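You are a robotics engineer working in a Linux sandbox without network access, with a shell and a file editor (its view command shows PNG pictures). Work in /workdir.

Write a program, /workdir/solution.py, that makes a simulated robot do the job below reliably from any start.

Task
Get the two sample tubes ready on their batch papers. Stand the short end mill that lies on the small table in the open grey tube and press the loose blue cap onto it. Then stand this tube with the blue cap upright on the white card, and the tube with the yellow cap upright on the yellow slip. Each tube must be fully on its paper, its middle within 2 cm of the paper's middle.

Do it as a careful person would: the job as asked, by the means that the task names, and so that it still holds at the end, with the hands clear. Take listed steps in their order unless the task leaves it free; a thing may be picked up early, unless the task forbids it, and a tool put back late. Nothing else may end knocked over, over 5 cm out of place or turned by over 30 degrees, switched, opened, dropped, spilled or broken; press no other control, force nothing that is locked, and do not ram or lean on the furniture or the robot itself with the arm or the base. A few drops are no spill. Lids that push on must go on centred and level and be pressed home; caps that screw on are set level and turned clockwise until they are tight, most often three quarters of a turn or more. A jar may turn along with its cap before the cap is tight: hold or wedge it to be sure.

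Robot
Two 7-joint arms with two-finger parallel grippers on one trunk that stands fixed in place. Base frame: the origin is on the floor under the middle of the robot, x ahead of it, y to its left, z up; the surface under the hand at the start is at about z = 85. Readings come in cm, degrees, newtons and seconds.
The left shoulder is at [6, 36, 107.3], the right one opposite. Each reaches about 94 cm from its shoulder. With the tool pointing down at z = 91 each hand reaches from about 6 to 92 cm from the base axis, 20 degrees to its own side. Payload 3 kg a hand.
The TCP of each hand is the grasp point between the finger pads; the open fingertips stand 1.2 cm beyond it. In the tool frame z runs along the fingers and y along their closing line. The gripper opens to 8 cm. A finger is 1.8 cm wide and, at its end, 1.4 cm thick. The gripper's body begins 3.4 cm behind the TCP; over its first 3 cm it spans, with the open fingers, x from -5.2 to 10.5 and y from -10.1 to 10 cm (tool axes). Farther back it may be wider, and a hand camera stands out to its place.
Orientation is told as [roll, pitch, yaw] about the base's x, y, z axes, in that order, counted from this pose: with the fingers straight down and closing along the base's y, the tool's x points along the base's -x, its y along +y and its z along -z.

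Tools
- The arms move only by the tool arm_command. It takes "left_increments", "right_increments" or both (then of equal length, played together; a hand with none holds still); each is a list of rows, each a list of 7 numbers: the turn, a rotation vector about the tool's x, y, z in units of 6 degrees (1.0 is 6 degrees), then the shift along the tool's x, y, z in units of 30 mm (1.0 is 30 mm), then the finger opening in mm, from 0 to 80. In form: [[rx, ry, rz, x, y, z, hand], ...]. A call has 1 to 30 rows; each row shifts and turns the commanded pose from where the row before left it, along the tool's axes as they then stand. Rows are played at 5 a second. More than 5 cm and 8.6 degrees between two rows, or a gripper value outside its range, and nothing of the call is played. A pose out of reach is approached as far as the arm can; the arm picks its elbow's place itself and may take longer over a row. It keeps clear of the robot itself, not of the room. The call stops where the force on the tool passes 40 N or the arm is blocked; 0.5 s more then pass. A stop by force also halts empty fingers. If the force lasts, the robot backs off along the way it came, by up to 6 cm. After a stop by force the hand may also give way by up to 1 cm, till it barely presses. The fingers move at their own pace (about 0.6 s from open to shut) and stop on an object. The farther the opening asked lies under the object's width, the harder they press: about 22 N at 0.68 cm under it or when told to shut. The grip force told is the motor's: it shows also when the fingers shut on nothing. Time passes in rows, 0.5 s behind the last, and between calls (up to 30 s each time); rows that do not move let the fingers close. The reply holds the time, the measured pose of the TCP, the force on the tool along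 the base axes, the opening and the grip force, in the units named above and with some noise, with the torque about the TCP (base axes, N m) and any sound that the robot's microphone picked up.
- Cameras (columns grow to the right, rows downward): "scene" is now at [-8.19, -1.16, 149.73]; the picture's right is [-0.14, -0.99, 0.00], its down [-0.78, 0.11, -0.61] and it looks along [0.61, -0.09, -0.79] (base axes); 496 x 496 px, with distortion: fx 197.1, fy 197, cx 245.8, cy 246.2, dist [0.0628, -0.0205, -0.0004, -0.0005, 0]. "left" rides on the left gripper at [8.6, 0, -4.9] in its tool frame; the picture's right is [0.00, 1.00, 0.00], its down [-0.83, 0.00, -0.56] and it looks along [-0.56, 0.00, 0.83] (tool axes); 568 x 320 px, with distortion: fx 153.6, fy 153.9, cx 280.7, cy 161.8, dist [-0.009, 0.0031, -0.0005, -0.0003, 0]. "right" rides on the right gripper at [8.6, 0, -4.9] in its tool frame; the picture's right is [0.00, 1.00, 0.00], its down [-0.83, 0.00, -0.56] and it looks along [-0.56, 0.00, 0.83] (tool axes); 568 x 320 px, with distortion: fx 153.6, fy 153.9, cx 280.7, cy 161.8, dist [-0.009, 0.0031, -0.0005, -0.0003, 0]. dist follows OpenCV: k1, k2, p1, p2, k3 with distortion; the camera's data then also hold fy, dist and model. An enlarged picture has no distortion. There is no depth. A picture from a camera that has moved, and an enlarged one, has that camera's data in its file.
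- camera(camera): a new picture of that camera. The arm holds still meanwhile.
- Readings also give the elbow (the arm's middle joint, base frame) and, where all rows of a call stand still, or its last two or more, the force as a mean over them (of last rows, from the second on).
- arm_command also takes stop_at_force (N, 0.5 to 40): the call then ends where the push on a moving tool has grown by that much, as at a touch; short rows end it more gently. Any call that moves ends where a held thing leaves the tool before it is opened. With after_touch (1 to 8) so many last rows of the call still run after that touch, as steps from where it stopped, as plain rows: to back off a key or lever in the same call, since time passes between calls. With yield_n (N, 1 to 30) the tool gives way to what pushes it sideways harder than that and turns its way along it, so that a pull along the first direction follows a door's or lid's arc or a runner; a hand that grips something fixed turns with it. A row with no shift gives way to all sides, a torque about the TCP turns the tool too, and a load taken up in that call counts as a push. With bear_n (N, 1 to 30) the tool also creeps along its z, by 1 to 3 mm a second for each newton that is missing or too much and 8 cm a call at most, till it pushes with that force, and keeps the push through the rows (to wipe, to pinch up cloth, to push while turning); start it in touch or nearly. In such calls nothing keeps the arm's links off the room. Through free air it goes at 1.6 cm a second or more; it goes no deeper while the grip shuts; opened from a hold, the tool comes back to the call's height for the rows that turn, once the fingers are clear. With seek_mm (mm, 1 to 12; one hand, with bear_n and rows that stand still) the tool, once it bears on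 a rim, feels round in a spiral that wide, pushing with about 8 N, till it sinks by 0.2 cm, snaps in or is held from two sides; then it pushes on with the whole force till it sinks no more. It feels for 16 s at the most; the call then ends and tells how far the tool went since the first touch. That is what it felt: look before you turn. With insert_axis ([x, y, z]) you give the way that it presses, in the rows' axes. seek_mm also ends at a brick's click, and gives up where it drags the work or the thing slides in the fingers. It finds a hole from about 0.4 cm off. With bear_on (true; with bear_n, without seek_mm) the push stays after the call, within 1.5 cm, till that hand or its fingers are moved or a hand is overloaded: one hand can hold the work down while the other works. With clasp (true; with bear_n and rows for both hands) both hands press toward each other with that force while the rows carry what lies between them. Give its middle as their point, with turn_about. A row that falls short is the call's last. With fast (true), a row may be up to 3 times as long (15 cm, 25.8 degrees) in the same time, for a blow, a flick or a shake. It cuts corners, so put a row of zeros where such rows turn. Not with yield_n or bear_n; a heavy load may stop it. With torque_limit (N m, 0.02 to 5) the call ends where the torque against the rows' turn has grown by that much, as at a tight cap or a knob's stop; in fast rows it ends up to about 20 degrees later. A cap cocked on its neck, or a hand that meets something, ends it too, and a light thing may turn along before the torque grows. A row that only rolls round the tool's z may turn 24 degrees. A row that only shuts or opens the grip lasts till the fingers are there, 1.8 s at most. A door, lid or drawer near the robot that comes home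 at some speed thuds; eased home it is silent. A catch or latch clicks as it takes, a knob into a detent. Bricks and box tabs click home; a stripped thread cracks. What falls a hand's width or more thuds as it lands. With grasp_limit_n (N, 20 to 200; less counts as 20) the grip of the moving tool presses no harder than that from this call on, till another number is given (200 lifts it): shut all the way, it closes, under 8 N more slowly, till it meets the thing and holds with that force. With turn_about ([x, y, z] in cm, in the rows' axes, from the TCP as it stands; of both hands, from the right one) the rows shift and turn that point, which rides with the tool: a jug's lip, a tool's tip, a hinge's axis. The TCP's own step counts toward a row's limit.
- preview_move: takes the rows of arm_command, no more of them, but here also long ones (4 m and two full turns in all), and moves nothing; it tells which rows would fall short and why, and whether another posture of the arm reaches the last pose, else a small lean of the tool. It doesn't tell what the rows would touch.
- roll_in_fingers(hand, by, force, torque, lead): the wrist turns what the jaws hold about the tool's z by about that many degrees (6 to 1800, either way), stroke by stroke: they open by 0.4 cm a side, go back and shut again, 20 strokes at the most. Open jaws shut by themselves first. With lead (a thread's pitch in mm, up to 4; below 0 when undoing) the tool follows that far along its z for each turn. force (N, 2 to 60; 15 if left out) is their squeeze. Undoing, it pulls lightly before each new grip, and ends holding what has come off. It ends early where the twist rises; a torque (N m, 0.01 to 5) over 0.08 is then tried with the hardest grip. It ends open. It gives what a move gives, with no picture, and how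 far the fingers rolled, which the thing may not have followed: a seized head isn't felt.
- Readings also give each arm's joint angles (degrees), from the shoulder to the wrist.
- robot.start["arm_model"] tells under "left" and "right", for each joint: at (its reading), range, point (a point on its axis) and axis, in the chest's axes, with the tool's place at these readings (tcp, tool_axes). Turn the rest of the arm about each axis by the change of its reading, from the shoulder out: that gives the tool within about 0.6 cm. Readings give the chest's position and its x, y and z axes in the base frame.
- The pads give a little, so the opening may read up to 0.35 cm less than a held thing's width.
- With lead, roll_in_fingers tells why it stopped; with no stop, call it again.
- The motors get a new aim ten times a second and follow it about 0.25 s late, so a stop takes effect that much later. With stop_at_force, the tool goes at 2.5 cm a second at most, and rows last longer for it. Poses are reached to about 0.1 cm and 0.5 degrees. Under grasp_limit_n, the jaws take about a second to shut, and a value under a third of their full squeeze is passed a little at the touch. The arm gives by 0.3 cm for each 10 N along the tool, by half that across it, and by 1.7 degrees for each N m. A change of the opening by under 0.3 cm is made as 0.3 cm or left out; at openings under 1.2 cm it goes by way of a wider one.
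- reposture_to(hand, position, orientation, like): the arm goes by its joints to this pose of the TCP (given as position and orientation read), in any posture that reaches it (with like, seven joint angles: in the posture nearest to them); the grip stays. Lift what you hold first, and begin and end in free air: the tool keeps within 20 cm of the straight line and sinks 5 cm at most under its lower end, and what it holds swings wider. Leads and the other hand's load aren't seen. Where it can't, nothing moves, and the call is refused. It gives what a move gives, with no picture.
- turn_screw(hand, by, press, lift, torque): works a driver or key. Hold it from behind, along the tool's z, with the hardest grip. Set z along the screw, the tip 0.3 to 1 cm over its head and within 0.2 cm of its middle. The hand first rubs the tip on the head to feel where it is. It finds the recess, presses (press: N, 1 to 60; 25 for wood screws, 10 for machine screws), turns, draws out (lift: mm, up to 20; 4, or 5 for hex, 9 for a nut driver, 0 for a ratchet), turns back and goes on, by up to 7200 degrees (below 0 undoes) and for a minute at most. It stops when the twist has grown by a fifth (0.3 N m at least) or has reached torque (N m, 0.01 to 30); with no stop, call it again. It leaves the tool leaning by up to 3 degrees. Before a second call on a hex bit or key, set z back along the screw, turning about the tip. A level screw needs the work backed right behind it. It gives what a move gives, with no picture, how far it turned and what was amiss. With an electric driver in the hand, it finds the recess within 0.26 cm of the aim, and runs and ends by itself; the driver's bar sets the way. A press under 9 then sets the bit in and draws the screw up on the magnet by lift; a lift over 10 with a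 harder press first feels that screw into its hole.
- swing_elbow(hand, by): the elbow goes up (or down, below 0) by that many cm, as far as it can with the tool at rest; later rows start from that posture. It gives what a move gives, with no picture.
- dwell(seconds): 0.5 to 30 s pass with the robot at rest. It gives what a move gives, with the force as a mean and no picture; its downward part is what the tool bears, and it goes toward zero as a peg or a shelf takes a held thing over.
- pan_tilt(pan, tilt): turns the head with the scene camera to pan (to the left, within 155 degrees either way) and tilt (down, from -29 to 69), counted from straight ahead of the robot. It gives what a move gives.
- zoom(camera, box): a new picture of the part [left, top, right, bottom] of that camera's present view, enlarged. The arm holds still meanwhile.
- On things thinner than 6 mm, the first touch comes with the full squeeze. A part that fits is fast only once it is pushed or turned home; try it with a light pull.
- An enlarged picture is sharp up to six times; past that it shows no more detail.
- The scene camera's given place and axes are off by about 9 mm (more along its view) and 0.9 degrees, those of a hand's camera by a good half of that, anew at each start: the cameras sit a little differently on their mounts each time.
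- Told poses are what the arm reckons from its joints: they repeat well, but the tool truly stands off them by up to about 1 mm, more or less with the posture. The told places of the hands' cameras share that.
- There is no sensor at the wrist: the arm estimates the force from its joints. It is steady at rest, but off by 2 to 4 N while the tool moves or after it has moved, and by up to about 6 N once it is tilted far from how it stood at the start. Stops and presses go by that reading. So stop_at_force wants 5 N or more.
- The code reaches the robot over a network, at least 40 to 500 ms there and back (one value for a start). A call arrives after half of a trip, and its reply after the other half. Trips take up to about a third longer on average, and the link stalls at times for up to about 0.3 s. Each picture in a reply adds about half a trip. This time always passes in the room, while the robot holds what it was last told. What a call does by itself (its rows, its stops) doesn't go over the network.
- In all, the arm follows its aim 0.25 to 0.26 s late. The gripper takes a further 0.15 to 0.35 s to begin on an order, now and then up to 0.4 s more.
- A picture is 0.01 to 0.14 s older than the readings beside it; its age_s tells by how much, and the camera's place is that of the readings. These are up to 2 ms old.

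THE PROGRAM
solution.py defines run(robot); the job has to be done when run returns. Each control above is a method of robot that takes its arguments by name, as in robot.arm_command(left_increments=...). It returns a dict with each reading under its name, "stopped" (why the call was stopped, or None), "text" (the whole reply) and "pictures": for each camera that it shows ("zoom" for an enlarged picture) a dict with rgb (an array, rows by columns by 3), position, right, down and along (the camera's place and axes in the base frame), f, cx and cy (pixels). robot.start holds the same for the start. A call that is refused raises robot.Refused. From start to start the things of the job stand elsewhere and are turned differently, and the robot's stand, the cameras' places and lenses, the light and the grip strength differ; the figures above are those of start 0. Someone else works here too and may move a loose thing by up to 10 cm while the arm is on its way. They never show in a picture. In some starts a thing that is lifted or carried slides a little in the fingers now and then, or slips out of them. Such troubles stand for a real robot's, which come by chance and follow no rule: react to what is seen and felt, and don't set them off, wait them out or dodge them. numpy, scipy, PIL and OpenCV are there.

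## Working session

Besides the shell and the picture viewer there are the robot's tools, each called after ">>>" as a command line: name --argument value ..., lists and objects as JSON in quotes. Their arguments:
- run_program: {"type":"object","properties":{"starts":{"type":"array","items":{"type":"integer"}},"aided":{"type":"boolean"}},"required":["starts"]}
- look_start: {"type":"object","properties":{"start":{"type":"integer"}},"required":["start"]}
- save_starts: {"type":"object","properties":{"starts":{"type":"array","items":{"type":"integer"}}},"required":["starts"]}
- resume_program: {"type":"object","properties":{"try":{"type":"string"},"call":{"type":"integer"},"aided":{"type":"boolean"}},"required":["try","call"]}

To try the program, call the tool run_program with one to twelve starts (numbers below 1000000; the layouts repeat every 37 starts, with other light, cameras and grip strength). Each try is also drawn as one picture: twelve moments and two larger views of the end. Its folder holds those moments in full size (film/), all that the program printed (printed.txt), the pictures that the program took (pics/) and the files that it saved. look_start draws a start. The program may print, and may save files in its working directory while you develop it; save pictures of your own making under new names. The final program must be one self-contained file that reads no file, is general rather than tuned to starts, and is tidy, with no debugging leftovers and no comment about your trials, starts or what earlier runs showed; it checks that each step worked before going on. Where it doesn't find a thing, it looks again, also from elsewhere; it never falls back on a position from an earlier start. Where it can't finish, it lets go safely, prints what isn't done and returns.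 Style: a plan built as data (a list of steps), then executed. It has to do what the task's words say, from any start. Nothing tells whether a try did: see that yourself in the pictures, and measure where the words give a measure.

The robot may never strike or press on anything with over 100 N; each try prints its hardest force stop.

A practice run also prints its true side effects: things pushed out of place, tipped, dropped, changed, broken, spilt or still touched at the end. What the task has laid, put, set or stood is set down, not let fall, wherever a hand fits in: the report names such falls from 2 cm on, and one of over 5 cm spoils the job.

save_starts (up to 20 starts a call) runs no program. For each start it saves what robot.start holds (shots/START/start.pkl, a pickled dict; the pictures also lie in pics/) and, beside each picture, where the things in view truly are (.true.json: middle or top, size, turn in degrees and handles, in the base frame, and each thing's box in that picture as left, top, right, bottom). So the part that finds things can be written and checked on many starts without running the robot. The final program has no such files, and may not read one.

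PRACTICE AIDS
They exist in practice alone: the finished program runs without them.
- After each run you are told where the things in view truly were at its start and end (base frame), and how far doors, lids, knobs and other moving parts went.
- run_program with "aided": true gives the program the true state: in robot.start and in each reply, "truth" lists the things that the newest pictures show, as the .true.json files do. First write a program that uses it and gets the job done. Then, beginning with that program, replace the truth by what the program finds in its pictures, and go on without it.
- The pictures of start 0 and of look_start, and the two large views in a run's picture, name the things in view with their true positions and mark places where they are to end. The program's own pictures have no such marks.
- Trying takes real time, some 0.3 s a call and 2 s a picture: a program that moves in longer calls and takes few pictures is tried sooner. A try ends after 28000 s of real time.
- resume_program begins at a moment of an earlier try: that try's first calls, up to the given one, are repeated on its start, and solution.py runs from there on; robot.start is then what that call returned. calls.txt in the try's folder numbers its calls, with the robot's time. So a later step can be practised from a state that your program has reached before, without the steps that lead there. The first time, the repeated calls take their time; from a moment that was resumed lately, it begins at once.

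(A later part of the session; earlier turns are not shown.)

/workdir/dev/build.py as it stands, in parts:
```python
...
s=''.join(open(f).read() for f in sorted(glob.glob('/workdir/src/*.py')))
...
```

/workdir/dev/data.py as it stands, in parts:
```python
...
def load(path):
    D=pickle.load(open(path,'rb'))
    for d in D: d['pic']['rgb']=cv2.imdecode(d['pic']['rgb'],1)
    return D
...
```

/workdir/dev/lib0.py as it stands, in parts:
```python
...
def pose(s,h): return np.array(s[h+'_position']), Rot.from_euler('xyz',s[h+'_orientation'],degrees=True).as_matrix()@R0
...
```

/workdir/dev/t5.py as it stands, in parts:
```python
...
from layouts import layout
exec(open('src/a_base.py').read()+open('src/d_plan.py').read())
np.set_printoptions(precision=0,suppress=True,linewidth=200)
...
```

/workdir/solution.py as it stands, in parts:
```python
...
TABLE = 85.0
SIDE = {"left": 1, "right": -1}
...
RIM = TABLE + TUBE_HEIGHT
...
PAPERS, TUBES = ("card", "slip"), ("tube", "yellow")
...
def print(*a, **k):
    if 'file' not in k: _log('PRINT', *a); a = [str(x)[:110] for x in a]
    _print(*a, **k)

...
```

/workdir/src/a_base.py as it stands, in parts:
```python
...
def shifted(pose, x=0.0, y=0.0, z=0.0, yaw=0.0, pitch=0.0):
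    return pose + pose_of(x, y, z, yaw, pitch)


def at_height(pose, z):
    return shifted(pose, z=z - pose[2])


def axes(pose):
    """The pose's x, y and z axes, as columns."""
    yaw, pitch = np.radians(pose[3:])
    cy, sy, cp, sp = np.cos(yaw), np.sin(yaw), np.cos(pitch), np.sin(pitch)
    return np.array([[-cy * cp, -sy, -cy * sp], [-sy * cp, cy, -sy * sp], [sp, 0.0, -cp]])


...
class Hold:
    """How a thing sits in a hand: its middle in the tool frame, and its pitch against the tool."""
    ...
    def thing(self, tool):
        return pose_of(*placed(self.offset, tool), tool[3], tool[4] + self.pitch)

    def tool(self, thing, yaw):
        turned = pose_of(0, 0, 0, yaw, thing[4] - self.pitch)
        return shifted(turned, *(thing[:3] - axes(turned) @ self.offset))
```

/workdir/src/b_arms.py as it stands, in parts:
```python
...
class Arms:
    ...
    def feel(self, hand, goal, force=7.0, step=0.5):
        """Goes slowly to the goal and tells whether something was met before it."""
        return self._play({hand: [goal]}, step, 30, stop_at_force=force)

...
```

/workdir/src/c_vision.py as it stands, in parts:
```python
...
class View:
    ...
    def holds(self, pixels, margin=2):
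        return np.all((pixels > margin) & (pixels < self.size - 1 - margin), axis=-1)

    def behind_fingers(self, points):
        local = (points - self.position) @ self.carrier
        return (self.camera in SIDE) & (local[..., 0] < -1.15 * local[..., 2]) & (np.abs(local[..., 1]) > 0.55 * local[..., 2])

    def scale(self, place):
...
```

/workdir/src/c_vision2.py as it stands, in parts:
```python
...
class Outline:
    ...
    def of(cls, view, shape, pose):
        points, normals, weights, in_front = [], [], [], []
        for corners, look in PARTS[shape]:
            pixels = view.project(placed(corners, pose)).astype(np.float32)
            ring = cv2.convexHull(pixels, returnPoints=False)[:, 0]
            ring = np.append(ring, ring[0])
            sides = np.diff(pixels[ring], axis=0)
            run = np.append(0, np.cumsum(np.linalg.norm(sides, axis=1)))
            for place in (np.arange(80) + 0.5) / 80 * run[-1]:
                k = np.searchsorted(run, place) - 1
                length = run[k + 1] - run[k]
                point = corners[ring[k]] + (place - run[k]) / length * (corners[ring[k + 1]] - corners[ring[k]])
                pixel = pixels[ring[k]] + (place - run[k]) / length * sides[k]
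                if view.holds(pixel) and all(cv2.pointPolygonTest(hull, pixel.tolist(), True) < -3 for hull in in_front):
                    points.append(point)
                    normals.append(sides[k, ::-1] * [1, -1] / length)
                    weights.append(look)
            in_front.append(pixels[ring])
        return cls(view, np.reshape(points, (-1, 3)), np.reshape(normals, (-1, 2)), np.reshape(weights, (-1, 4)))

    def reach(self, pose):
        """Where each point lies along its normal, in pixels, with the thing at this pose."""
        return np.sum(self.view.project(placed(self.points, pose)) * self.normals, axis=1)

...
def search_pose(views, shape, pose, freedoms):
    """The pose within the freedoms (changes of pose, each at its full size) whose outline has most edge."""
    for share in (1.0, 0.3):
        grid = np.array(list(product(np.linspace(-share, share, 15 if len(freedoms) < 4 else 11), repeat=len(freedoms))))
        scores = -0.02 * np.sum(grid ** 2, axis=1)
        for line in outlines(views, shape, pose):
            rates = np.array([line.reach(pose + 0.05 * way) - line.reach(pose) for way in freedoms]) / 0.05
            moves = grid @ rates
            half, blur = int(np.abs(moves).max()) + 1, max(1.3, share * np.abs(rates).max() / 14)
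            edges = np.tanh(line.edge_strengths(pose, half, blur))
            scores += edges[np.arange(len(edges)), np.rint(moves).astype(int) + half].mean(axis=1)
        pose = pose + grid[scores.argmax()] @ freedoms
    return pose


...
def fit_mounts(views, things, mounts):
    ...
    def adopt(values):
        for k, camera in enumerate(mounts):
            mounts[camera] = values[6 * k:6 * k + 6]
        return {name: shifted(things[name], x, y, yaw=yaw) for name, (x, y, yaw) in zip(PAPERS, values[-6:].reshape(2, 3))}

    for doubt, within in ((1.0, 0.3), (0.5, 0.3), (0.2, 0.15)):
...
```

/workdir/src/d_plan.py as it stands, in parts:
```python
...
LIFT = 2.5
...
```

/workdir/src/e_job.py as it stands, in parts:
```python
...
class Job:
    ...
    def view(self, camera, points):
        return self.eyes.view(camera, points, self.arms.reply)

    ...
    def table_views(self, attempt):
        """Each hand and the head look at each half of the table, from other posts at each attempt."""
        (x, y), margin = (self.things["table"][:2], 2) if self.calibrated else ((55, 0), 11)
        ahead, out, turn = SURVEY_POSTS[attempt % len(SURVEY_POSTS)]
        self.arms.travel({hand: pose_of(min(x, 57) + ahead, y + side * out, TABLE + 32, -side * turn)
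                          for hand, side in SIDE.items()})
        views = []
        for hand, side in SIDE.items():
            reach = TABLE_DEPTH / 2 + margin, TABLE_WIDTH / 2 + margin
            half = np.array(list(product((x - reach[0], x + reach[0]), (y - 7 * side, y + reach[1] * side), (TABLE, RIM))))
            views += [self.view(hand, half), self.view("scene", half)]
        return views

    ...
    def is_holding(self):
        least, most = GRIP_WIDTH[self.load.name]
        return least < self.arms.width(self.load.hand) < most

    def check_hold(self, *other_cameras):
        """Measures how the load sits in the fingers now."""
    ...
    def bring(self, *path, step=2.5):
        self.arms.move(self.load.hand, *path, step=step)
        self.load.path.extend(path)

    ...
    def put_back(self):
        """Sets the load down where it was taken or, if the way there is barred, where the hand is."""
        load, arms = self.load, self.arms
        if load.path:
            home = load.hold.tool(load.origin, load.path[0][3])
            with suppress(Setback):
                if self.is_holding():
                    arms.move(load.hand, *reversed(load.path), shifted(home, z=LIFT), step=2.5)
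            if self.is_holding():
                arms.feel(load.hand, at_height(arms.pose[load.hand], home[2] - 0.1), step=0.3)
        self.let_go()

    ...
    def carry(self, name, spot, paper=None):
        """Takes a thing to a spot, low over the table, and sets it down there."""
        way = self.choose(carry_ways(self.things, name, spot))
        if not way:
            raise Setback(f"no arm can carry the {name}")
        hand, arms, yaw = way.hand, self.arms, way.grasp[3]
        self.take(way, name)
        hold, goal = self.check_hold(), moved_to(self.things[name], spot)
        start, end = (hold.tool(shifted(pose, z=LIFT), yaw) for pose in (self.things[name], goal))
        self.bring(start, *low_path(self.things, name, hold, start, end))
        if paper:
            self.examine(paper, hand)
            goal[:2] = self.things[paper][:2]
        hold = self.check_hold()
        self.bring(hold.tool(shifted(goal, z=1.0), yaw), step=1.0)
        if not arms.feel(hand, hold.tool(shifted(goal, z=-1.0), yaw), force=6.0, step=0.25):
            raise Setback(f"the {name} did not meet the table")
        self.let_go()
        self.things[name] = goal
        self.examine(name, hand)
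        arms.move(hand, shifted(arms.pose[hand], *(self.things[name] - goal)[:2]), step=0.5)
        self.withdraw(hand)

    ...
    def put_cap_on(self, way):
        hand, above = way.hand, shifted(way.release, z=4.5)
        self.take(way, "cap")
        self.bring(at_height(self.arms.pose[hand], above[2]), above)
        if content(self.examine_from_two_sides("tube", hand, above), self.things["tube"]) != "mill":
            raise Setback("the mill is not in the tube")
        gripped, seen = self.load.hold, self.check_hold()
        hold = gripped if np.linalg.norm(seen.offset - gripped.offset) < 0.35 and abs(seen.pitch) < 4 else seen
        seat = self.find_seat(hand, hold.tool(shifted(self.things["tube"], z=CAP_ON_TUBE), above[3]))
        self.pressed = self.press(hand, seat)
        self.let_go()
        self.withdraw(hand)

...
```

```bash
cd /workdir && python3 - <<'EOF'
import re
p='src/e_job.py'; s=open(p).read()
old='''            if self.is_holding():
                arms.feel(load.hand, at_height(arms.pose[load.hand], home[2] - 0.1), step=0.3)
'''
new='''            if self.is_holding():
                lowest = min(home[2], load.path[0][2] - LIFT) - 0.3
                arms.feel(load.hand, at_height(arms.pose[load.hand], lowest), step=0.3)
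'''
assert old in s; s=s.replace(old,new)
old='''        hold = self.check_hold()
        self.bring(hold.tool(shifted(goal, z=1.0), yaw), step=1.0)
        if not arms.feel(hand, hold.tool(shifted(goal, z=-1.0), yaw), force=6.0, step=0.25):
'''
new='''        down = self.check_hold().tool(goal, yaw)
        self.bring(shifted(down, z=1.0), step=1.0)
        if not arms.feel(hand, at_height(down, min(down[2], way.release[2]) - 1.0), force=6.0, step=0.25):
'''
assert old in s; s=s.replace(old,new)
old='''        gripped, seen = self.load.hold, self.check_hold()
        hold = gripped if np.linalg.norm(seen.offset - gripped.offset) < 0.35 and abs(seen.pitch) < 4 else seen
'''
new='''        hold = self.load.hold.corrected_by(self.check_hold())
'''
assert old in s; s=s.replace(old,new)
open(p,'w').write(s)
p='src/a_base.py'; s=open(p).read()
old='''        return shifted(turned, *(thing[:3] - axes(turned) @ self.offset))
'''
new=old+'''
    def corrected_by(self, seen):
        """Takes over from a hold that was seen only what differs by more than a picture's error."""
        if abs(seen.pitch - self.pitch) > 8:
            return seen
        return Hold(np.where(np.abs(seen.offset - self.offset) > 0.33, seen.offset, self.offset), self.pitch)
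'''
assert old in s; s=s.replace(old,new)
open(p,'w').write(s)
EOF
cat dev/build.py dev/watch.py dev/sum.py; awk 'length>120{print FILENAME": "FNR": "length}' src/*.py; python3 -m pyflakes --version; python3 -m pycodestyle --version
```

```text
import sys,glob
mode=sys.argv[1]
s=''.join(open(f).read() for f in sorted(glob.glob('/workdir/src/*.py')))
if mode!='final': s+=open('/workdir/dev/hooks.py').read()
if mode=='aided': s+=open('/workdir/dev/aided.py').read()
if mode=='dev': s+=open('/workdir/dev/watch.py').read()
open('/workdir/solution.py','w').write(s); compile(s,'solution.py','exec'); print(len(s.split('\n')),'lines')

def _err(name, pose, tool=None):
    t = _true(name)
    if t is None: return ''
    e = pose[:3] - t[0]
    return f"err {e if tool is None else axes(tool).T @ e} tilt {t[2]}"
_fit = fit_pose
def fit_pose(views, shape, pose, freedoms):
    p, s = _fit(views, shape, pose, freedoms)
    w = _where()
    if 'survey' not in w and 'check_hold' not in w: _log('FIT', w.split('/')[-1], f'sup {s:.2f} moved', p - pose, _err({'capped': 'tube'}.get(shape, shape), p))
    return p, s
_find = Overview.find
_M = {}
def _find2(self, shape, allowed):
    p, s = _find(self, shape, allowed); _M[shape] = (p, s)
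    if 'survey' not in _where(): _log('FIND', shape, p, round(float(s), 2), _err(shape, p))
    return p, s
Overview.find = _find2
_survey = Job.survey
def _survey2(job, attempt):
    try: _survey(job, attempt)
    finally:
        _log('SURVEY', job.mouth, ' '.join(f"{k}{job.things.get(k, p)[[0, 1, 3]].round(1)}{s:.2f}" + ('' if k not in job.things or _true(k) is None or apart(job.things[k], _true(k)[0]) < 0.6 else '!!') for k, (p, s) in _M.items()))
Job.survey = _survey2
_two = Job.examine_from_two_sides
def _two2(job, name, hand, pose):
    r = _two(job, name, hand, pose); _log('TWO', name, _err(name, job.things[name], pose)); return r
Job.examine_from_two_sides = _two2
_held = fit_held
def fit_held(views, shape, tool, expected):
    p, s = _held(views, shape, tool, expected)
    _log('FIT', 'hold:' + shape, f'sup {s:.2f} moved', p - expected, _err({'capped': 'tube'}.get(shape, shape), p), 'seen %.0f' % p[4])
    return p, s
_mounts = fit_mounts
def fit_mounts(views, things, mounts):
    ok = _mounts(views, things, mounts); _log('MOUNTS', ok, *mounts.values())
    _pickle.dump(mounts, open('mounts.pkl', 'wb')); return ok
import sys,glob,re
for r in sorted(glob.glob(f'runs/{sys.argv[1]}_*')):
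    L=open(r+'/log.txt').read().split('\n'); T='\n'.join(L)
    el=max(abs(int(x)) for x in re.findall(r' e(-?\d+) ',T))
    sup={}
    for k,s in re.findall(r'FIT (\S+) sup ([\d.]+)',T): sup[k]=min(sup.get(k,1),float(s))
    lo=min(sup.items(),key=lambda a:a[1]) if sup else None
    tries=sum('find_seat' in l and 'stopped in row' in l for l in L)
    fm=re.findall(r'FIND mill.*\] ([\d.]+)',T)
    print(r[9:],'elb',el,'minsup',lo,'capmiss',tries,'millmatch',[x[:4] for x in fm],'surveys',T.count('SURVEY'),'!!' if '!!' in T else '', 'PREV' if 'PREVIEW' in T else '')
src/c_vision.py: 37: 127
src/c_vision2.py: 54: 121
src/c_vision2.py: 101: 121
src/c_vision2.py: 169: 123
src/e_job.py: 48: 123
python3.13: No module named pyflakes
python3.13: No module named pycodestyle
```

```bash
cd /workdir && python3 - <<'EOF'
def rep(p,old,new):
    s=open(p).read(); assert old in s,(p,old); open(p,'w').write(s.replace(old,new))
rep('src/e_job.py','''        hold = self.load.hold.corrected_by(self.check_hold())
''','''        gripped = self.load.hold
        hold = gripped.corrected_by(self.check_hold())
''')
rep('src/e_job.py','''            half = np.array(list(product((x - reach[0], x + reach[0]), (y - 7 * side, y + reach[1] * side), (TABLE, RIM))))
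''','''            spans = (x - reach[0], x + reach[0]), (y - 7 * side, y + reach[1] * side), (TABLE, RIM)
            half = np.array(list(product(*spans)))
''')
rep('src/c_vision.py','''        local = (points - self.position) @ self.carrier
        return (self.camera in SIDE) & (local[..., 0] < -1.15 * local[..., 2]) & (np.abs(local[..., 1]) > 0.55 * local[..., 2])
''','''        x, y, z = np.moveaxis((points - self.position) @ self.carrier, -1, 0)
        return (self.camera in SIDE) & (x < -1.15 * z) & (np.abs(y) > 0.55 * z)
''')
rep('src/c_vision2.py','''                if view.holds(pixel) and all(cv2.pointPolygonTest(hull, pixel.tolist(), True) < -3 for hull in in_front):
''','''                hidden = any(cv2.pointPolygonTest(hull, pixel.tolist(), True) >= -3 for hull in in_front)
                if view.holds(pixel) and not hidden:
''')
rep('src/c_vision2.py','''        grid = np.array(list(product(np.linspace(-share, share, 15 if len(freedoms) < 4 else 11), repeat=len(freedoms))))
''','''        amounts = np.linspace(-share, share, 15 if len(freedoms) < 4 else 11)
        grid = np.array(list(product(amounts, repeat=len(freedoms))))
''')
rep('src/c_vision2.py','''        return {name: shifted(things[name], x, y, yaw=yaw) for name, (x, y, yaw) in zip(PAPERS, values[-6:].reshape(2, 3))}
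''','''        changes = zip(PAPERS, values[-6:].reshape(2, 3))
        return {name: shifted(things[name], x, y, yaw=yaw) for name, (x, y, yaw) in changes}
''')
EOF
cat > dev/unused.py <<'EOF'
import ast,re,collections
src=open('/workdir/solution.py').read(); t=ast.parse(src)
defs=set()
for n in ast.walk(t):
    if isinstance(n,(ast.FunctionDef,ast.ClassDef)): defs.add(n.name)
    if isinstance(n,(ast.Import,ast.ImportFrom)): defs|={a.asname or a.name for a in n.names}
for n in t.body:
    if isinstance(n,ast.Assign):
        for x in ast.walk(n):
            if isinstance(x,ast.Name) and isinstance(x.ctx,ast.Store): defs.add(x.id)
use=collections.Counter()
for n in ast.walk(t):
    if isinstance(n,ast.Name) and isinstance(n.ctx,ast.Load): use[n.id]+=1
    if isinstance(n,ast.Attribute): use[n.attr]+=1
print('unused',[d for d in defs if not use[d]])
for f in ast.walk(t):
    if isinstance(f,ast.FunctionDef):
        st={x.id for x in ast.walk(f) if isinstance(x,ast.Name) and isinstance(x.ctx,ast.Store)}|{a.arg for a in f.args.args}
        ld={x.id for x in ast.walk(f) if isinstance(x,ast.Name) and isinstance(x.ctx,ast.Load)}
        u=st-ld-{'_','self','cls'}
        if u: print(f.name,u)
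print('long',[i+1 for i,l in enumerate(src.split('\n')) if len(l)>120])
EOF
python3 dev/build.py final && python3 dev/unused.py; python3 dev/build.py dev
```

```text
1340 lines
unused ['__init__']
long []
1462 lines
```

>>> run_program --starts '[74,75,76,77,78,79,80,81,82,83,84,85]' --aided true

```text
start 74: the program ran to its end; ended at 398 s after 273 calls; force stops 0; side effects: none; picture: runs/017_start74/film.png
truly, at the start (base frame, cm): short sample mill middle [56.5, 7.0, 85.5], turned 90.0 degrees; tube top [58.2, 11.5, 85.4], turned 72.0 degrees; short tool tube middle [58.2, 11.5, 89.7], turned 72.0 degrees; batch card middle [68.0, -24.0, 85.0], turned 90.0 degrees; short tool tube middle [39.5, 19.4, 89.7], turned 55.0 degrees; spent batch slip middle [66.0, 20.0, 85.0], its own corners [[69.8, 13.7, 85.0], [69.8, 26.3, 85.0], [62.2, 26.3, 85.0], [62.2, 13.6, 85.0]], 100% lying open; tube cap middle [39.5, 19.4, 94.0], turned 55.0 degrees; tube cap middle [54.0, -14.0, 85.7], turned 90.0 degrees; rubber stamp middle [50.0, -27.0, 88.9], turned 90.0 degrees; ink pad middle [33.0, -22.0, 85.8], turned 90.0 degrees; sample cup middle [30.0, 0.0, 88.0], turned 90.0 degrees
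truly, at the end (base frame, cm): short sample mill middle [68.1, -24.0, 89.9], turned -16.0 degrees; tube top [68.0, -24.0, 85.4], turned 71.0 degrees; short tool tube middle [68.0, -24.0, 89.7], turned 71.0 degrees; batch card middle [68.0, -24.0, 85.0], turned 90.0 degrees; short tool tube middle [65.8, 20.2, 89.7], turned 58.0 degrees; spent batch slip middle [66.0, 20.0, 85.0], its own corners [[69.8, 13.6, 85.0], [69.8, 26.3, 85.0], [62.2, 26.3, 85.0], [62.2, 13.6, 85.0]], 100% lying open; tube cap middle [65.8, 20.2, 94.0], turned 58.0 degrees; rubber stamp middle [50.0, -27.0, 88.9], turned 90.0 degrees; tube cap middle [68.0, -24.0, 94.1], turned 133.0 degrees; ink pad middle [33.0, -22.0, 85.8], turned 90.0 degrees
all steps done

start 75: the program ran to its end; ended at 192 s after 140 calls; force stops 0; side effects: tube tipped; picture: runs/017_start75/film.png
truly, at the start (base frame, cm): short sample mill middle [56.5, -3.0, 85.5], turned 90.0 degrees; tube top [57.5, -17.6, 85.4], turned -2.0 degrees; short tool tube middle [57.5, -17.6, 89.7], turned -2.0 degrees; batch card middle [68.0, -34.0, 85.0], turned 90.0 degrees; short tool tube middle [38.4, 16.5, 89.7], turned -109.0 degrees; spent batch slip middle [66.0, 10.0, 85.0], its own corners [[69.8, 3.7, 85.0], [69.8, 16.4, 85.0], [62.2, 16.4, 85.0], [62.2, 3.7, 85.0]], 100% lying open; rubber stamp middle [50.0, -37.0, 88.9], turned 90.0 degrees; tube cap middle [54.0, -24.0, 85.7], turned 90.0 degrees; tube cap middle [38.4, 16.5, 94.0], turned -109.0 degrees; ink pad middle [33.0, -32.0, 85.8], turned 90.0 degrees; sample cup middle [30.0, -10.0, 88.0], turned 90.0 degrees
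truly, at the end (base frame, cm): short sample mill middle [56.5, -2.8, 85.5], turned 90.0 degrees; short tool tube middle [94.9, -16.7, 1.4], turned -53.0 degrees; batch card middle [68.0, -34.0, 85.0], turned 90.0 degrees; short tool tube middle [38.4, 16.5, 89.7], turned -109.0 degrees; spent batch slip middle [66.0, 10.0, 85.0], its own corners [[69.8, 3.7, 85.0], [69.8, 16.4, 85.0], [62.2, 16.4, 85.0], [62.2, 3.7, 85.0]], 100% lying open; tube cap middle [38.4, 16.5, 94.0], turned -109.0 degrees; rubber stamp middle [50.0, -37.0, 88.9], turned 90.0 degrees; tube cap middle [54.0, -24.0, 85.7], turned 90.0 degrees; ink pad middle [33.0, -32.0, 85.8], turned 90.0 degrees
setback: stopped in row 5 (right hand): the held thing left the tool; the commanded pose is now the measured o
setback: the tube is nowhere to be seen
setback: the tube is nowhere to be seen
setback: the tube is nowhere to be seen
setback: the tube is nowhere to be seen
setback: the tube is nowhere to be seen
setback: the tube is nowhere to be seen
setback: the tube is nowhere to be seen
setback: the tube is nowhere to be seen
setback: the tube is nowhere to be seen
setback: the tube is nowhere to be seen
setback: the tube is nowhere to be seen
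setback: the tube is nowhere to be seen
not done: stand the end mill in the grey tube; press the blue cap onto the grey tube; stand the blue-capped tu

start 76: the program ran to its end; ended at 335 s after 274 calls; force stops 0; side effects: none; picture: runs/017_start76/film.png
truly, at the start (base frame, cm): short sample mill middle [56.4, 7.0, 85.5], turned 90.0 degrees; tube top [37.0, -5.4, 85.4], turned -84.0 degrees; short tool tube middle [37.0, -5.4, 89.7], turned -84.0 degrees; batch card middle [68.0, -24.0, 85.0], turned 90.0 degrees; short tool tube middle [52.8, -0.1, 89.7], turned 177.0 degrees; spent batch slip middle [66.0, 20.0, 85.0], its own corners [[69.8, 13.7, 85.0], [69.8, 26.4, 85.0], [62.2, 26.4, 85.0], [62.2, 13.7, 85.0]], 100% lying open; tube cap middle [52.8, -0.1, 94.0], turned 177.0 degrees; rubber stamp middle [50.0, -27.0, 88.9], turned 90.0 degrees; tube cap middle [54.0, -14.0, 85.7], turned 90.0 degrees; ink pad middle [33.0, -22.0, 85.8], turned 90.0 degrees; sample cup middle [30.0, 0.0, 88.0], turned 90.0 degrees
truly, at the end (base frame, cm): short sample mill middle [67.9, -23.9, 89.9], turned -34.0 degrees; tube top [67.9, -23.9, 85.4], turned -84.0 degrees; short tool tube middle [67.9, -23.9, 89.7], turned -84.0 degrees; batch card middle [68.0, -24.0, 85.0], turned 90.0 degrees; short tool tube middle [65.9, 20.2, 89.7], turned 177.0 degrees; spent batch slip middle [66.1, 20.0, 85.0], its own corners [[69.8, 13.6, 85.0], [69.9, 26.3, 85.0], [62.3, 26.4, 85.0], [62.2, 13.7, 85.0]], 100% lying open; tube cap middle [65.9, 20.2, 94.0], turned 177.0 degrees; tube cap middle [67.9, -23.9, 94.1], turned 46.0 degrees; rubber stamp middle [50.0, -27.0, 88.9], turned 90.0 degrees; ink pad middle [33.0, -22.0, 85.8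], turned 90.0 degrees
truly, parts that move: clamp switch turns from 0 (shut) to 60 (open) degrees: 0 at the start, 0 to 0 on the way, 0 at the end
all steps done

start 77: the program ran to its end; ended at 316 s after 244 calls; force stops 0; side effects: none; picture: runs/017_start77/film.png
truly, at the start (base frame, cm): short sample mill middle [53.5, -7.0, 85.5], turned -90.0 degrees; tube top [62.2, 15.3, 85.4], turned -100.0 degrees; short tool tube middle [62.2, 15.3, 89.7], turned -100.0 degrees; batch card middle [42.0, 24.0, 85.0], turned -90.0 degrees; short tool tube middle [72.2, -17.8, 89.7], turned -88.0 degrees; spent batch slip middle [44.0, -20.0, 85.0], its own corners [[40.2, -13.7, 85.0], [40.2, -26.4, 85.0], [47.8, -26.4, 85.0], [47.8, -13.7, 85.0]], 100% lying open; tube cap middle [72.2, -17.8, 94.0], turned -88.0 degrees; rubber stamp middle [60.0, 27.0, 88.9], turned -90.0 degrees; emergency stop middle [45.3, 62.0, 113.0], slid to -0.0 (shut 0.0, open 0.8); tube cap middle [56.0, 14.0, 85.7], turned -90.0 degrees; park key middle [47.7, 66.0, 105.0], slid to -0.0 (shut 0.0, open 0.4); sample cup middle [80.0, 0.0, 88.0], turned -90.0 degrees; ink pad middle [77.0, 22.0, 85.8], turned -90.0 degrees; clamp switch middle [47.4, 66.5, 95.0], turned to 0.0 degrees (shut 0.0, open 60.0); reference key middle [47.7, 72.5, 105.0], slid to -0.0 (shut 0.0, open 0.4); bottle cap middle [74.0, 68.0, 98.0], turned -90.0 degrees
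truly, at the end (base frame, cm): short sample mill middle [42.2, 23.7, 89.9], turned 167.0 degrees; tube top [42.0, 23.9, 85.4], turned -111.0 degrees; short tool tube middle [42.0, 23.9, 89.7], turned -111.0 degrees; batch card middle [42.0, 24.0, 85.0], turned -90.0 degrees; short tool tube middle [43.9, -20.1, 89.7], turned -89.0 degrees; spent batch slip middle [44.0, -20.0, 85.0], its own corners [[40.3, -13.6, 85.0], [40.2, -26.3, 85.0], [47.8, -26.4, 85.0], [47.9, -13.7, 85.0]], 100% lying open; tube cap middle [43.9, -20.1, 94.0], turned -89.0 degrees; tube cap middle [42.0, 23.9, 94.1], turned 148.0 degrees; rubber stamp middle [60.0, 27.0, 88.9], turned -90.0 degrees; emergency stop middle [45.3, 62.0, 113.0], slid to -0.0 (shut 0.0, open 0.8); ink pad middle [77.0, 22.0, 85.8], turned -90.0 degrees; park key middle [47.7, 66.0, 105.0], slid to -0.0 (shut 0.0, open 0.4)
truly, parts that move: emergency stop slides from 0 (shut) to 8 (open) mm: -0 at the start, -0 to -0 on the way, -0 at the end; park key slides from 0 (shut) to 4 (open) mm: -0 at the start, -0 to -0 on the way, -0 at the end; clamp switch turns from 0 (shut) to 60 (open) degrees: 0 at the start, 0 to 0 on the way, 0 at the end; reference key slides from 0 (shut) to 4 (open) mm: -0 at the start, -0 to -0 on the way, -0 at the end
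setback: the tube is not where it was
all steps done

start 78: the program ran to its end; ended at 315 s after 192 calls; force stops 0; side effects: none; picture: runs/017_start78/film.png
truly, at the start (base frame, cm): short sample mill middle [53.5, -7.0, 85.5], turned -90.0 degrees; tube top [35.1, 19.7, 85.4], turned 2.0 degrees; short tool tube middle [35.1, 19.7, 89.7], turned 2.0 degrees; batch card middle [42.0, 24.0, 85.0], turned -90.0 degrees; short tool tube middle [49.7, -30.4, 89.7], turned 153.0 degrees; spent batch slip middle [44.0, -20.0, 85.0], its own corners [[40.2, -13.7, 85.0], [40.2, -26.4, 85.0], [47.8, -26.4, 85.0], [47.8, -13.7, 85.0]], 100% lying open; tube cap middle [49.7, -30.4, 94.0], turned 153.0 degrees; rubber stamp middle [60.0, 27.0, 88.9], turned -90.0 degrees; park key middle [47.7, 66.0, 105.0], slid to -0.0 (shut 0.0, open 0.4); clamp switch middle [47.4, 66.5, 95.0], turned to 0.0 degrees (shut 0.0, open 60.0); tube cap middle [56.0, 14.0, 85.7], turned -90.0 degrees; ink pad middle [77.0, 22.0, 85.8], turned -90.0 degrees; bottle cap middle [74.0, 68.0, 98.0], turned -90.0 degrees; sample cup middle [80.0, 0.0, 88.0], turned -90.0 degrees; bath concentrate bottle middle [74.0, 68.0, 91.7], turned -90.0 degrees; time dial middle [47.4, 75.5, 95.0], turned to 0.0 degrees (shut 0.0, open 120.0)
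truly, at the end (base frame, cm): short sample mill middle [41.9, 24.0, 89.9], turned -31.0 degrees; tube top [42.0, 24.0, 85.4], turned 1.0 degrees; short tool tube middle [42.0, 24.0, 89.7], turned 1.0 degrees; batch card middle [42.0, 24.0, 85.0], turned -90.0 degrees; short tool tube middle [43.9, -20.1, 89.7], turned 152.0 degrees; spent batch slip middle [44.0, -20.0, 85.0], its own corners [[40.2, -13.6, 85.0], [40.2, -26.3, 85.0], [47.8, -26.4, 85.0], [47.8, -13.7, 85.0]], 100% lying open; tube cap middle [43.9, -20.2, 94.0], turned 152.0 degrees; tube cap middle [42.0, 24.0, 94.1], turned -76.0 degrees; rubber stamp middle [60.0, 27.0, 88.9], turned -90.0 degrees; emergency stop middle [45.3, 62.0, 113.0], slid to -0.0 (shut 0.0, open 0.8); ink pad middle [77.0, 22.0, 85.8], turned -90.0 degrees; park key middle [47.7, 66.0, 105.0], slid to -0.0 (shut 0.0, open 0.4)
truly, parts that move: park key slides from 0 (shut) to 4 (open) mm: -0 at the start, -0 to -0 on the way, -0 at the end; clamp switch turns from 0 (shut) to 60 (open) degrees: 0 at the start, 0 to 0 on the way, 0 at the end; time dial turns from 0 (shut) to 120 (open) degrees: 0 at the start, 0 to 0 on the way, 0 at the end; emergency stop slides from 0 (shut) to 8 (open) mm: -0 at the start, -0 to -0 on the way, -0 at the end; reference key slides from 0 (shut) to 4 (open) mm: -0 at the start, -0 to -0 on the way, -0 at the end
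all steps done

start 79: the program ran to its end; ended at 305 s after 210 calls; force stops 0; side effects: none; picture: runs/017_start79/film.png
truly, at the start (base frame, cm): short sample mill middle [66.5, 7.0, 85.5], turned 90.0 degrees; tube top [53.2, 8.9, 85.4], turned 174.0 degrees; short tool tube middle [53.2, 8.9, 89.7], turned 174.0 degrees; batch card middle [78.0, -24.0, 85.0], turned 90.0 degrees; short tool tube middle [58.0, 2.6, 89.7], turned -75.0 degrees; spent batch slip middle [76.0, 20.0, 85.0], its own corners [[79.8, 13.7, 85.0], [79.8, 26.3, 85.0], [72.2, 26.3, 85.0], [72.2, 13.6, 85.0]], 100% lying open; tube cap middle [58.0, 2.6, 94.0], turned -75.0 degrees; rubber stamp middle [60.0, -27.0, 88.9], turned 90.0 degrees; tube cap middle [64.0, -14.0, 85.7], turned 90.0 degrees; ink pad middle [43.0, -22.0, 85.8], turned 90.0 degrees; sample cup middle [40.0, 0.0, 88.0], turned 90.0 degrees
truly, at the end (base frame, cm): short sample mill middle [77.8, -23.9, 89.9], turned 8.0 degrees; tube top [77.9, -24.0, 85.4], turned 178.0 degrees; short tool tube middle [77.9, -24.0, 89.7], turned 178.0 degrees; batch card middle [78.0, -24.0, 85.0], turned 90.0 degrees; short tool tube middle [76.1, 19.9, 89.7], turned -75.0 degrees; spent batch slip middle [76.0, 20.0, 85.0], its own corners [[79.8, 13.6, 85.0], [79.8, 26.3, 85.0], [72.2, 26.3, 85.0], [72.2, 13.6, 85.0]], 100% lying open; rubber stamp middle [60.0, -27.0, 88.9], turned 90.0 degrees; tube cap middle [76.1, 19.9, 94.0], turned -75.0 degrees; tube cap middle [77.9, -24.0, 94.1], turned 168.0 degrees; ink pad middle [43.0, -22.0, 85.8], turned 90.0 degrees; sample cup middle [40.0, 0.0, 88.0], turned 90.0 degrees
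all steps done

start 80: the program ran to its end; ended at 474 s after 303 calls; force stops 0; side effects: none; picture: runs/017_start80/film.png
truly, at the start (base frame, cm): short sample mill middle [66.5, 2.0, 85.5], turned 90.0 degrees; tube top [51.5, -12.9, 85.4], turned -173.0 degrees; short tool tube middle [51.5, -12.9, 89.7], turned -173.0 degrees; batch card middle [78.0, -29.0, 85.0], turned 90.0 degrees; short tool tube middle [61.5, 24.0, 89.7], turned 169.0 degrees; spent batch slip middle [76.0, 15.0, 85.0], its own corners [[79.8, 8.7, 85.0], [79.8, 21.3, 85.0], [72.2, 21.3, 85.0], [72.2, 8.6, 85.0]], 100% lying open; tube cap middle [61.5, 24.0, 94.0], turned 169.0 degrees; rubber stamp middle [60.0, -32.0, 88.9], turned 90.0 degrees; ink pad middle [43.0, -27.0, 85.8], turned 90.0 degrees; sample cup middle [40.0, -5.0, 88.0], turned 90.0 degrees; tube cap middle [64.0, -19.0, 85.7], turned 90.0 degrees; emergency stop middle [74.7, -67.0, 113.0], slid to -0.0 (shut 0.0, open 0.8)
truly, at the end (base frame, cm): short sample mill middle [78.0, -29.1, 89.9], turned -45.0 degrees; tube top [78.0, -29.0, 85.4], turned -173.0 degrees; short tool tube middle [78.0, -29.0, 89.7], turned -173.0 degrees; batch card middle [78.0, -29.0, 85.0], turned 90.0 degrees; short tool tube middle [76.3, 14.9, 89.7], turned 167.0 degrees; spent batch slip middle [76.0, 15.0, 85.0], its own corners [[79.8, 8.6, 85.0], [79.8, 21.3, 85.0], [72.2, 21.3, 85.0], [72.2, 8.6, 85.0]], 100% lying open; rubber stamp middle [60.0, -32.0, 88.9], turned 90.0 degrees; tube cap middle [76.3, 14.9, 94.0], turned 167.0 degrees; tube cap middle [78.0, -29.0, 94.1], turned 120.0 degrees; ink pad middle [43.0, -27.0, 85.8], turned 90.0 degrees; sample cup middle [40.0, -5.0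, 88.0], turned 90.0 degrees
truly, parts that move: emergency stop slides from 0 (shut) to 8 (open) mm: -0 at the start, -0 to -0 on the way, -0 at the end
setback: stopped in row 8 (right hand): the held thing left the tool; the commanded pose is now the measured o
setback: stopped in row 5 (right hand): the held thing left the tool; the commanded pose is now the measured o
setback: stopped in row 12 (right hand): the held thing left the tool; the commanded pose is now the measured 
all steps done

start 81: the program ran to its end; ended at 324 s after 240 calls; force stops 0; side effects: none; picture: runs/017_start81/film.png
truly, at the start (base frame, cm): short sample mill middle [66.5, 7.0, 85.5], turned 90.0 degrees; tube top [71.7, 3.3, 85.4], turned -130.0 degrees; short tool tube middle [71.7, 3.3, 89.7], turned -130.0 degrees; batch card middle [78.0, -24.0, 85.0], turned 90.0 degrees; short tool tube middle [75.8, 32.8, 89.7], turned -161.0 degrees; spent batch slip middle [76.0, 20.0, 85.0], its own corners [[79.8, 13.7, 85.0], [79.8, 26.3, 85.0], [72.2, 26.3, 85.0], [72.2, 13.6, 85.0]], 100% lying open; tube cap middle [75.8, 32.8, 94.0], turned -161.0 degrees; tube cap middle [64.0, -14.0, 85.7], turned 90.0 degrees; rubber stamp middle [60.0, -27.0, 88.9], turned 90.0 degrees; ink pad middle [43.0, -22.0, 85.8], turned 90.0 degrees; sample cup middle [40.0, 0.0, 88.0], turned 90.0 degrees
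truly, at the end (base frame, cm): short sample mill middle [77.9, -24.0, 89.9], turned 16.0 degrees; tube top [78.0, -24.0, 85.4], turned -131.0 degrees; short tool tube middle [78.0, -24.0, 89.7], turned -131.0 degrees; batch card middle [78.0, -24.0, 85.0], turned 90.0 degrees; short tool tube middle [76.0, 20.1, 89.7], turned -161.0 degrees; spent batch slip middle [76.0, 20.0, 85.0], its own corners [[79.8, 13.6, 85.0], [79.8, 26.3, 85.0], [72.2, 26.3, 85.0], [72.2, 13.6, 85.0]], 100% lying open; rubber stamp middle [60.0, -27.0, 88.9], turned 90.0 degrees; tube cap middle [76.0, 20.1, 94.0], turned -161.0 degrees; tube cap middle [78.0, -24.0, 94.1], turned 120.0 degrees; ink pad middle [43.0, -22.0, 85.8], turned 90.0 degrees; sample cup middle [40.0, 0.0, 88.0], turned 90.0 degrees
all steps done

start 82: the program ran to its end; ended at 317 s after 257 calls; force stops 0; side effects: none; picture: runs/017_start82/film.png
truly, at the start (base frame, cm): short sample mill middle [56.4, 7.0, 85.5], turned 90.0 degrees; tube top [61.0, -12.9, 85.4], turned -121.0 degrees; short tool tube middle [61.0, -12.9, 89.7], turned -121.0 degrees; batch card middle [68.0, -24.0, 85.0], turned 90.0 degrees; short tool tube middle [43.2, 15.4, 89.7], turned -80.0 degrees; spent batch slip middle [66.0, 20.0, 85.0], its own corners [[69.8, 13.7, 85.0], [69.8, 26.4, 85.0], [62.2, 26.4, 85.0], [62.2, 13.7, 85.0]], 100% lying open; tube cap middle [43.2, 15.4, 94.0], turned -80.0 degrees; rubber stamp middle [50.0, -27.0, 88.9], turned 90.0 degrees; tube cap middle [54.0, -14.0, 85.7], turned 90.0 degrees; ink pad middle [33.0, -22.0, 85.8], turned 90.0 degrees; sample cup middle [30.0, 0.0, 88.0], turned 90.0 degrees
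truly, at the end (base frame, cm): short sample mill middle [67.8, -24.0, 89.9], turned -28.0 degrees; tube top [67.9, -24.0, 85.4], turned -121.0 degrees; short tool tube middle [67.9, -24.0, 89.7], turned -121.0 degrees; batch card middle [68.0, -24.0, 85.0], turned 90.0 degrees; short tool tube middle [66.1, 20.1, 89.7], turned -80.0 degrees; spent batch slip middle [66.0, 20.0, 85.0], its own corners [[69.8, 13.7, 85.0], [69.8, 26.4, 85.0], [62.2, 26.4, 85.0], [62.2, 13.7, 85.0]], 100% lying open; tube cap middle [66.1, 20.1, 94.0], turned -80.0 degrees; tube cap middle [67.9, -24.0, 94.1], turned 46.0 degrees; rubber stamp middle [50.0, -27.0, 88.9], turned 90.0 degrees; ink pad middle [33.0, -22.0, 85.8], turned 90.0 degrees
truly, parts that move: clamp switch turns from 0 (shut) to 60 (open) degrees: 0 at the start, 0 to 0 on the way, 0 at the end
all steps done

start 83: the program ran to its end; ended at 305 s after 242 calls; force stops 0; side effects: none; picture: runs/017_start83/film.png
truly, at the start (base frame, cm): short sample mill middle [53.5, -7.0, 85.5], turned -90.0 degrees; tube top [44.9, -4.3, 85.4], turned 84.0 degrees; short tool tube middle [44.9, -4.3, 89.7], turned 84.0 degrees; batch card middle [42.0, 24.0, 85.0], turned -90.0 degrees; short tool tube middle [69.2, -1.7, 89.7], turned 20.0 degrees; spent batch slip middle [44.0, -20.0, 85.0], its own corners [[40.2, -13.7, 85.0], [40.2, -26.4, 85.0], [47.8, -26.4, 85.0], [47.8, -13.7, 85.0]], 100% lying open; rubber stamp middle [60.0, 27.0, 88.9], turned -90.0 degrees; tube cap middle [69.2, -1.7, 94.0], turned 20.0 degrees; tube cap middle [56.0, 14.0, 85.7], turned -90.0 degrees; ink pad middle [77.0, 22.0, 85.8], turned -90.0 degrees; emergency stop middle [45.3, 62.0,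 113.0], slid to -0.0 (shut 0.0, open 0.8); sample cup middle [80.0, 0.0, 88.0], turned -90.0 degrees; park key middle [47.7, 66.0, 105.0], slid to -0.0 (shut 0.0, open 0.4)
truly, at the end (base frame, cm): short sample mill middle [42.0, 24.0, 89.9], turned 170.0 degrees; tube top [41.9, 24.0, 85.4], turned 88.0 degrees; short tool tube middle [41.9, 24.0, 89.7], turned 88.0 degrees; batch card middle [42.0, 24.0, 85.0], turned -90.0 degrees; short tool tube middle [44.0, -19.9, 89.7], turned 20.0 degrees; spent batch slip middle [44.0, -20.0, 85.0], its own corners [[40.2, -13.7, 85.0], [40.2, -26.4, 85.0], [47.8, -26.4, 85.0], [47.8, -13.7, 85.0]], 100% lying open; tube cap middle [44.0, -19.9, 94.0], turned 20.0 degrees; tube cap middle [41.9, 23.9, 94.1], turned 153.0 degrees; rubber stamp middle [60.0, 27.0, 88.9], turned -90.0 degrees; emergency stop middle [45.3, 62.0, 113.0], slid to -0.0 (shut 0.0, open 0.8); ink pad middle [77.0, 22.0, 85.8], turned -90.0 degrees; park key middle [47.7, 66.0, 105.0], slid to -0.0 (shut 0.0, open 0.4)
truly, parts that move: emergency stop slides from 0 (shut) to 8 (open) mm: -0 at the start, -0 to -0 on the way, -0 at the end; park key slides from 0 (shut) to 4 (open) mm: -0 at the start, -0 to -0 on the way, -0 at the end; clamp switch turns from 0 (shut) to 60 (open) degrees: 0 at the start, 0 to 0 on the way, 0 at the end; reference key slides from 0 (shut) to 4 (open) mm: -0 at the start, -0 to -0 on the way, -0 at the end
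all steps done

start 84: the program ran to its end; ended at 368 s after 237 calls; force stops 0; side effects: none; picture: runs/017_start84/film.png
truly, at the start (base frame, cm): short sample mill middle [61.4, 7.0, 85.5], turned 90.0 degrees; tube top [80.4, -3.3, 85.4], turned 113.0 degrees; short tool tube middle [80.4, -3.3, 89.7], turned 113.0 degrees; batch card middle [73.0, -24.0, 85.0], turned 90.0 degrees; short tool tube middle [52.8, 7.3, 89.7], turned 177.0 degrees; spent batch slip middle [71.0, 20.0, 85.0], its own corners [[74.8, 13.7, 85.0], [74.8, 26.4, 85.0], [67.2, 26.4, 85.0], [67.2, 13.7, 85.0]], 100% lying open; rubber stamp middle [55.0, -27.0, 88.9], turned 90.0 degrees; tube cap middle [52.8, 7.3, 94.0], turned 177.0 degrees; tube cap middle [59.0, -14.0, 85.7], turned 90.0 degrees; ink pad middle [38.0, -22.0, 85.8], turned 90.0 degrees
truly, at the end (base frame, cm): short sample mill middle [73.0, -23.9, 89.9], turned 3.0 degrees; tube top [72.9, -23.9, 85.4], turned 114.0 degrees; short tool tube middle [72.9, -23.9, 89.7], turned 114.0 degrees; batch card middle [73.0, -24.0, 85.0], turned 90.0 degrees; short tool tube middle [71.1, 20.1, 89.7], turned 177.0 degrees; spent batch slip middle [71.0, 20.0, 85.0], its own corners [[74.8, 13.7, 85.0], [74.8, 26.4, 85.0], [67.2, 26.4, 85.0], [67.2, 13.7, 85.0]], 100% lying open; tube cap middle [71.1, 20.1, 94.0], turned 177.0 degrees; tube cap middle [72.9, -23.9, 94.1], turned 120.0 degrees; rubber stamp middle [55.0, -27.0, 88.9], turned 90.0 degrees; ink pad middle [38.0, -22.0, 85.8], turned 90.0 degrees
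all steps done

start 85: the program ran to its end; ended at 360 s after 241 calls; force stops 0; side effects: none; picture: runs/017_start85/film.png
truly, at the start (base frame, cm): short sample mill middle [61.5, 7.0, 85.5], turned 90.0 degrees; tube top [81.2, -13.1, 85.4], turned 38.0 degrees; short tool tube middle [81.2, -13.1, 89.7], turned 38.0 degrees; batch card middle [73.0, -24.0, 85.0], turned 90.0 degrees; short tool tube middle [41.1, 11.0, 89.7], turned -177.0 degrees; spent batch slip middle [71.0, 20.0, 85.0], its own corners [[74.8, 13.7, 85.0], [74.8, 26.3, 85.0], [67.2, 26.3, 85.0], [67.2, 13.6, 85.0]], 100% lying open; tube cap middle [41.1, 11.0, 94.0], turned -177.0 degrees; rubber stamp middle [55.0, -27.0, 88.9], turned 90.0 degrees; ink pad middle [38.0, -22.0, 85.8], turned 90.0 degrees; tube cap middle [59.0, -14.0, 85.7], turned 90.0 degrees; emergency stop middle [69.7, -62.0, 113.0], slid to -0.0 (shut 0.0, open 0.8); sample cup middle [35.0, 0.0, 88.0], turned 90.0 degrees; bottle cap middle [41.0, -68.0, 98.0], turned 90.0 degrees
truly, at the end (base frame, cm): short sample mill middle [72.9, -24.1, 89.9], turned -10.0 degrees; tube top [72.9, -24.1, 85.4], turned 38.0 degrees; short tool tube middle [72.9, -24.1, 89.7], turned 38.0 degrees; batch card middle [73.0, -24.0, 85.0], turned 90.0 degrees; short tool tube middle [71.1, 20.1, 89.7], turned -178.0 degrees; spent batch slip middle [71.0, 20.0, 85.0], its own corners [[74.8, 13.7, 85.0], [74.8, 26.4, 85.0], [67.2, 26.4, 85.0], [67.2, 13.7, 85.0]], 100% lying open; tube cap middle [71.1, 20.1, 94.0], turned -178.0 degrees; tube cap middle [72.9, -24.1, 94.1], turned 30.0 degrees; rubber stamp middle [55.0, -27.0, 88.9], turned 90.0 degrees; ink pad middle [38.0, -22.0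, 85.8], turned 90.0 degrees
truly, parts that move: emergency stop slides from 0 (shut) to 8 (open) mm: -0 at the start, -0 to -0 on the way, -0 at the end
all steps done
```

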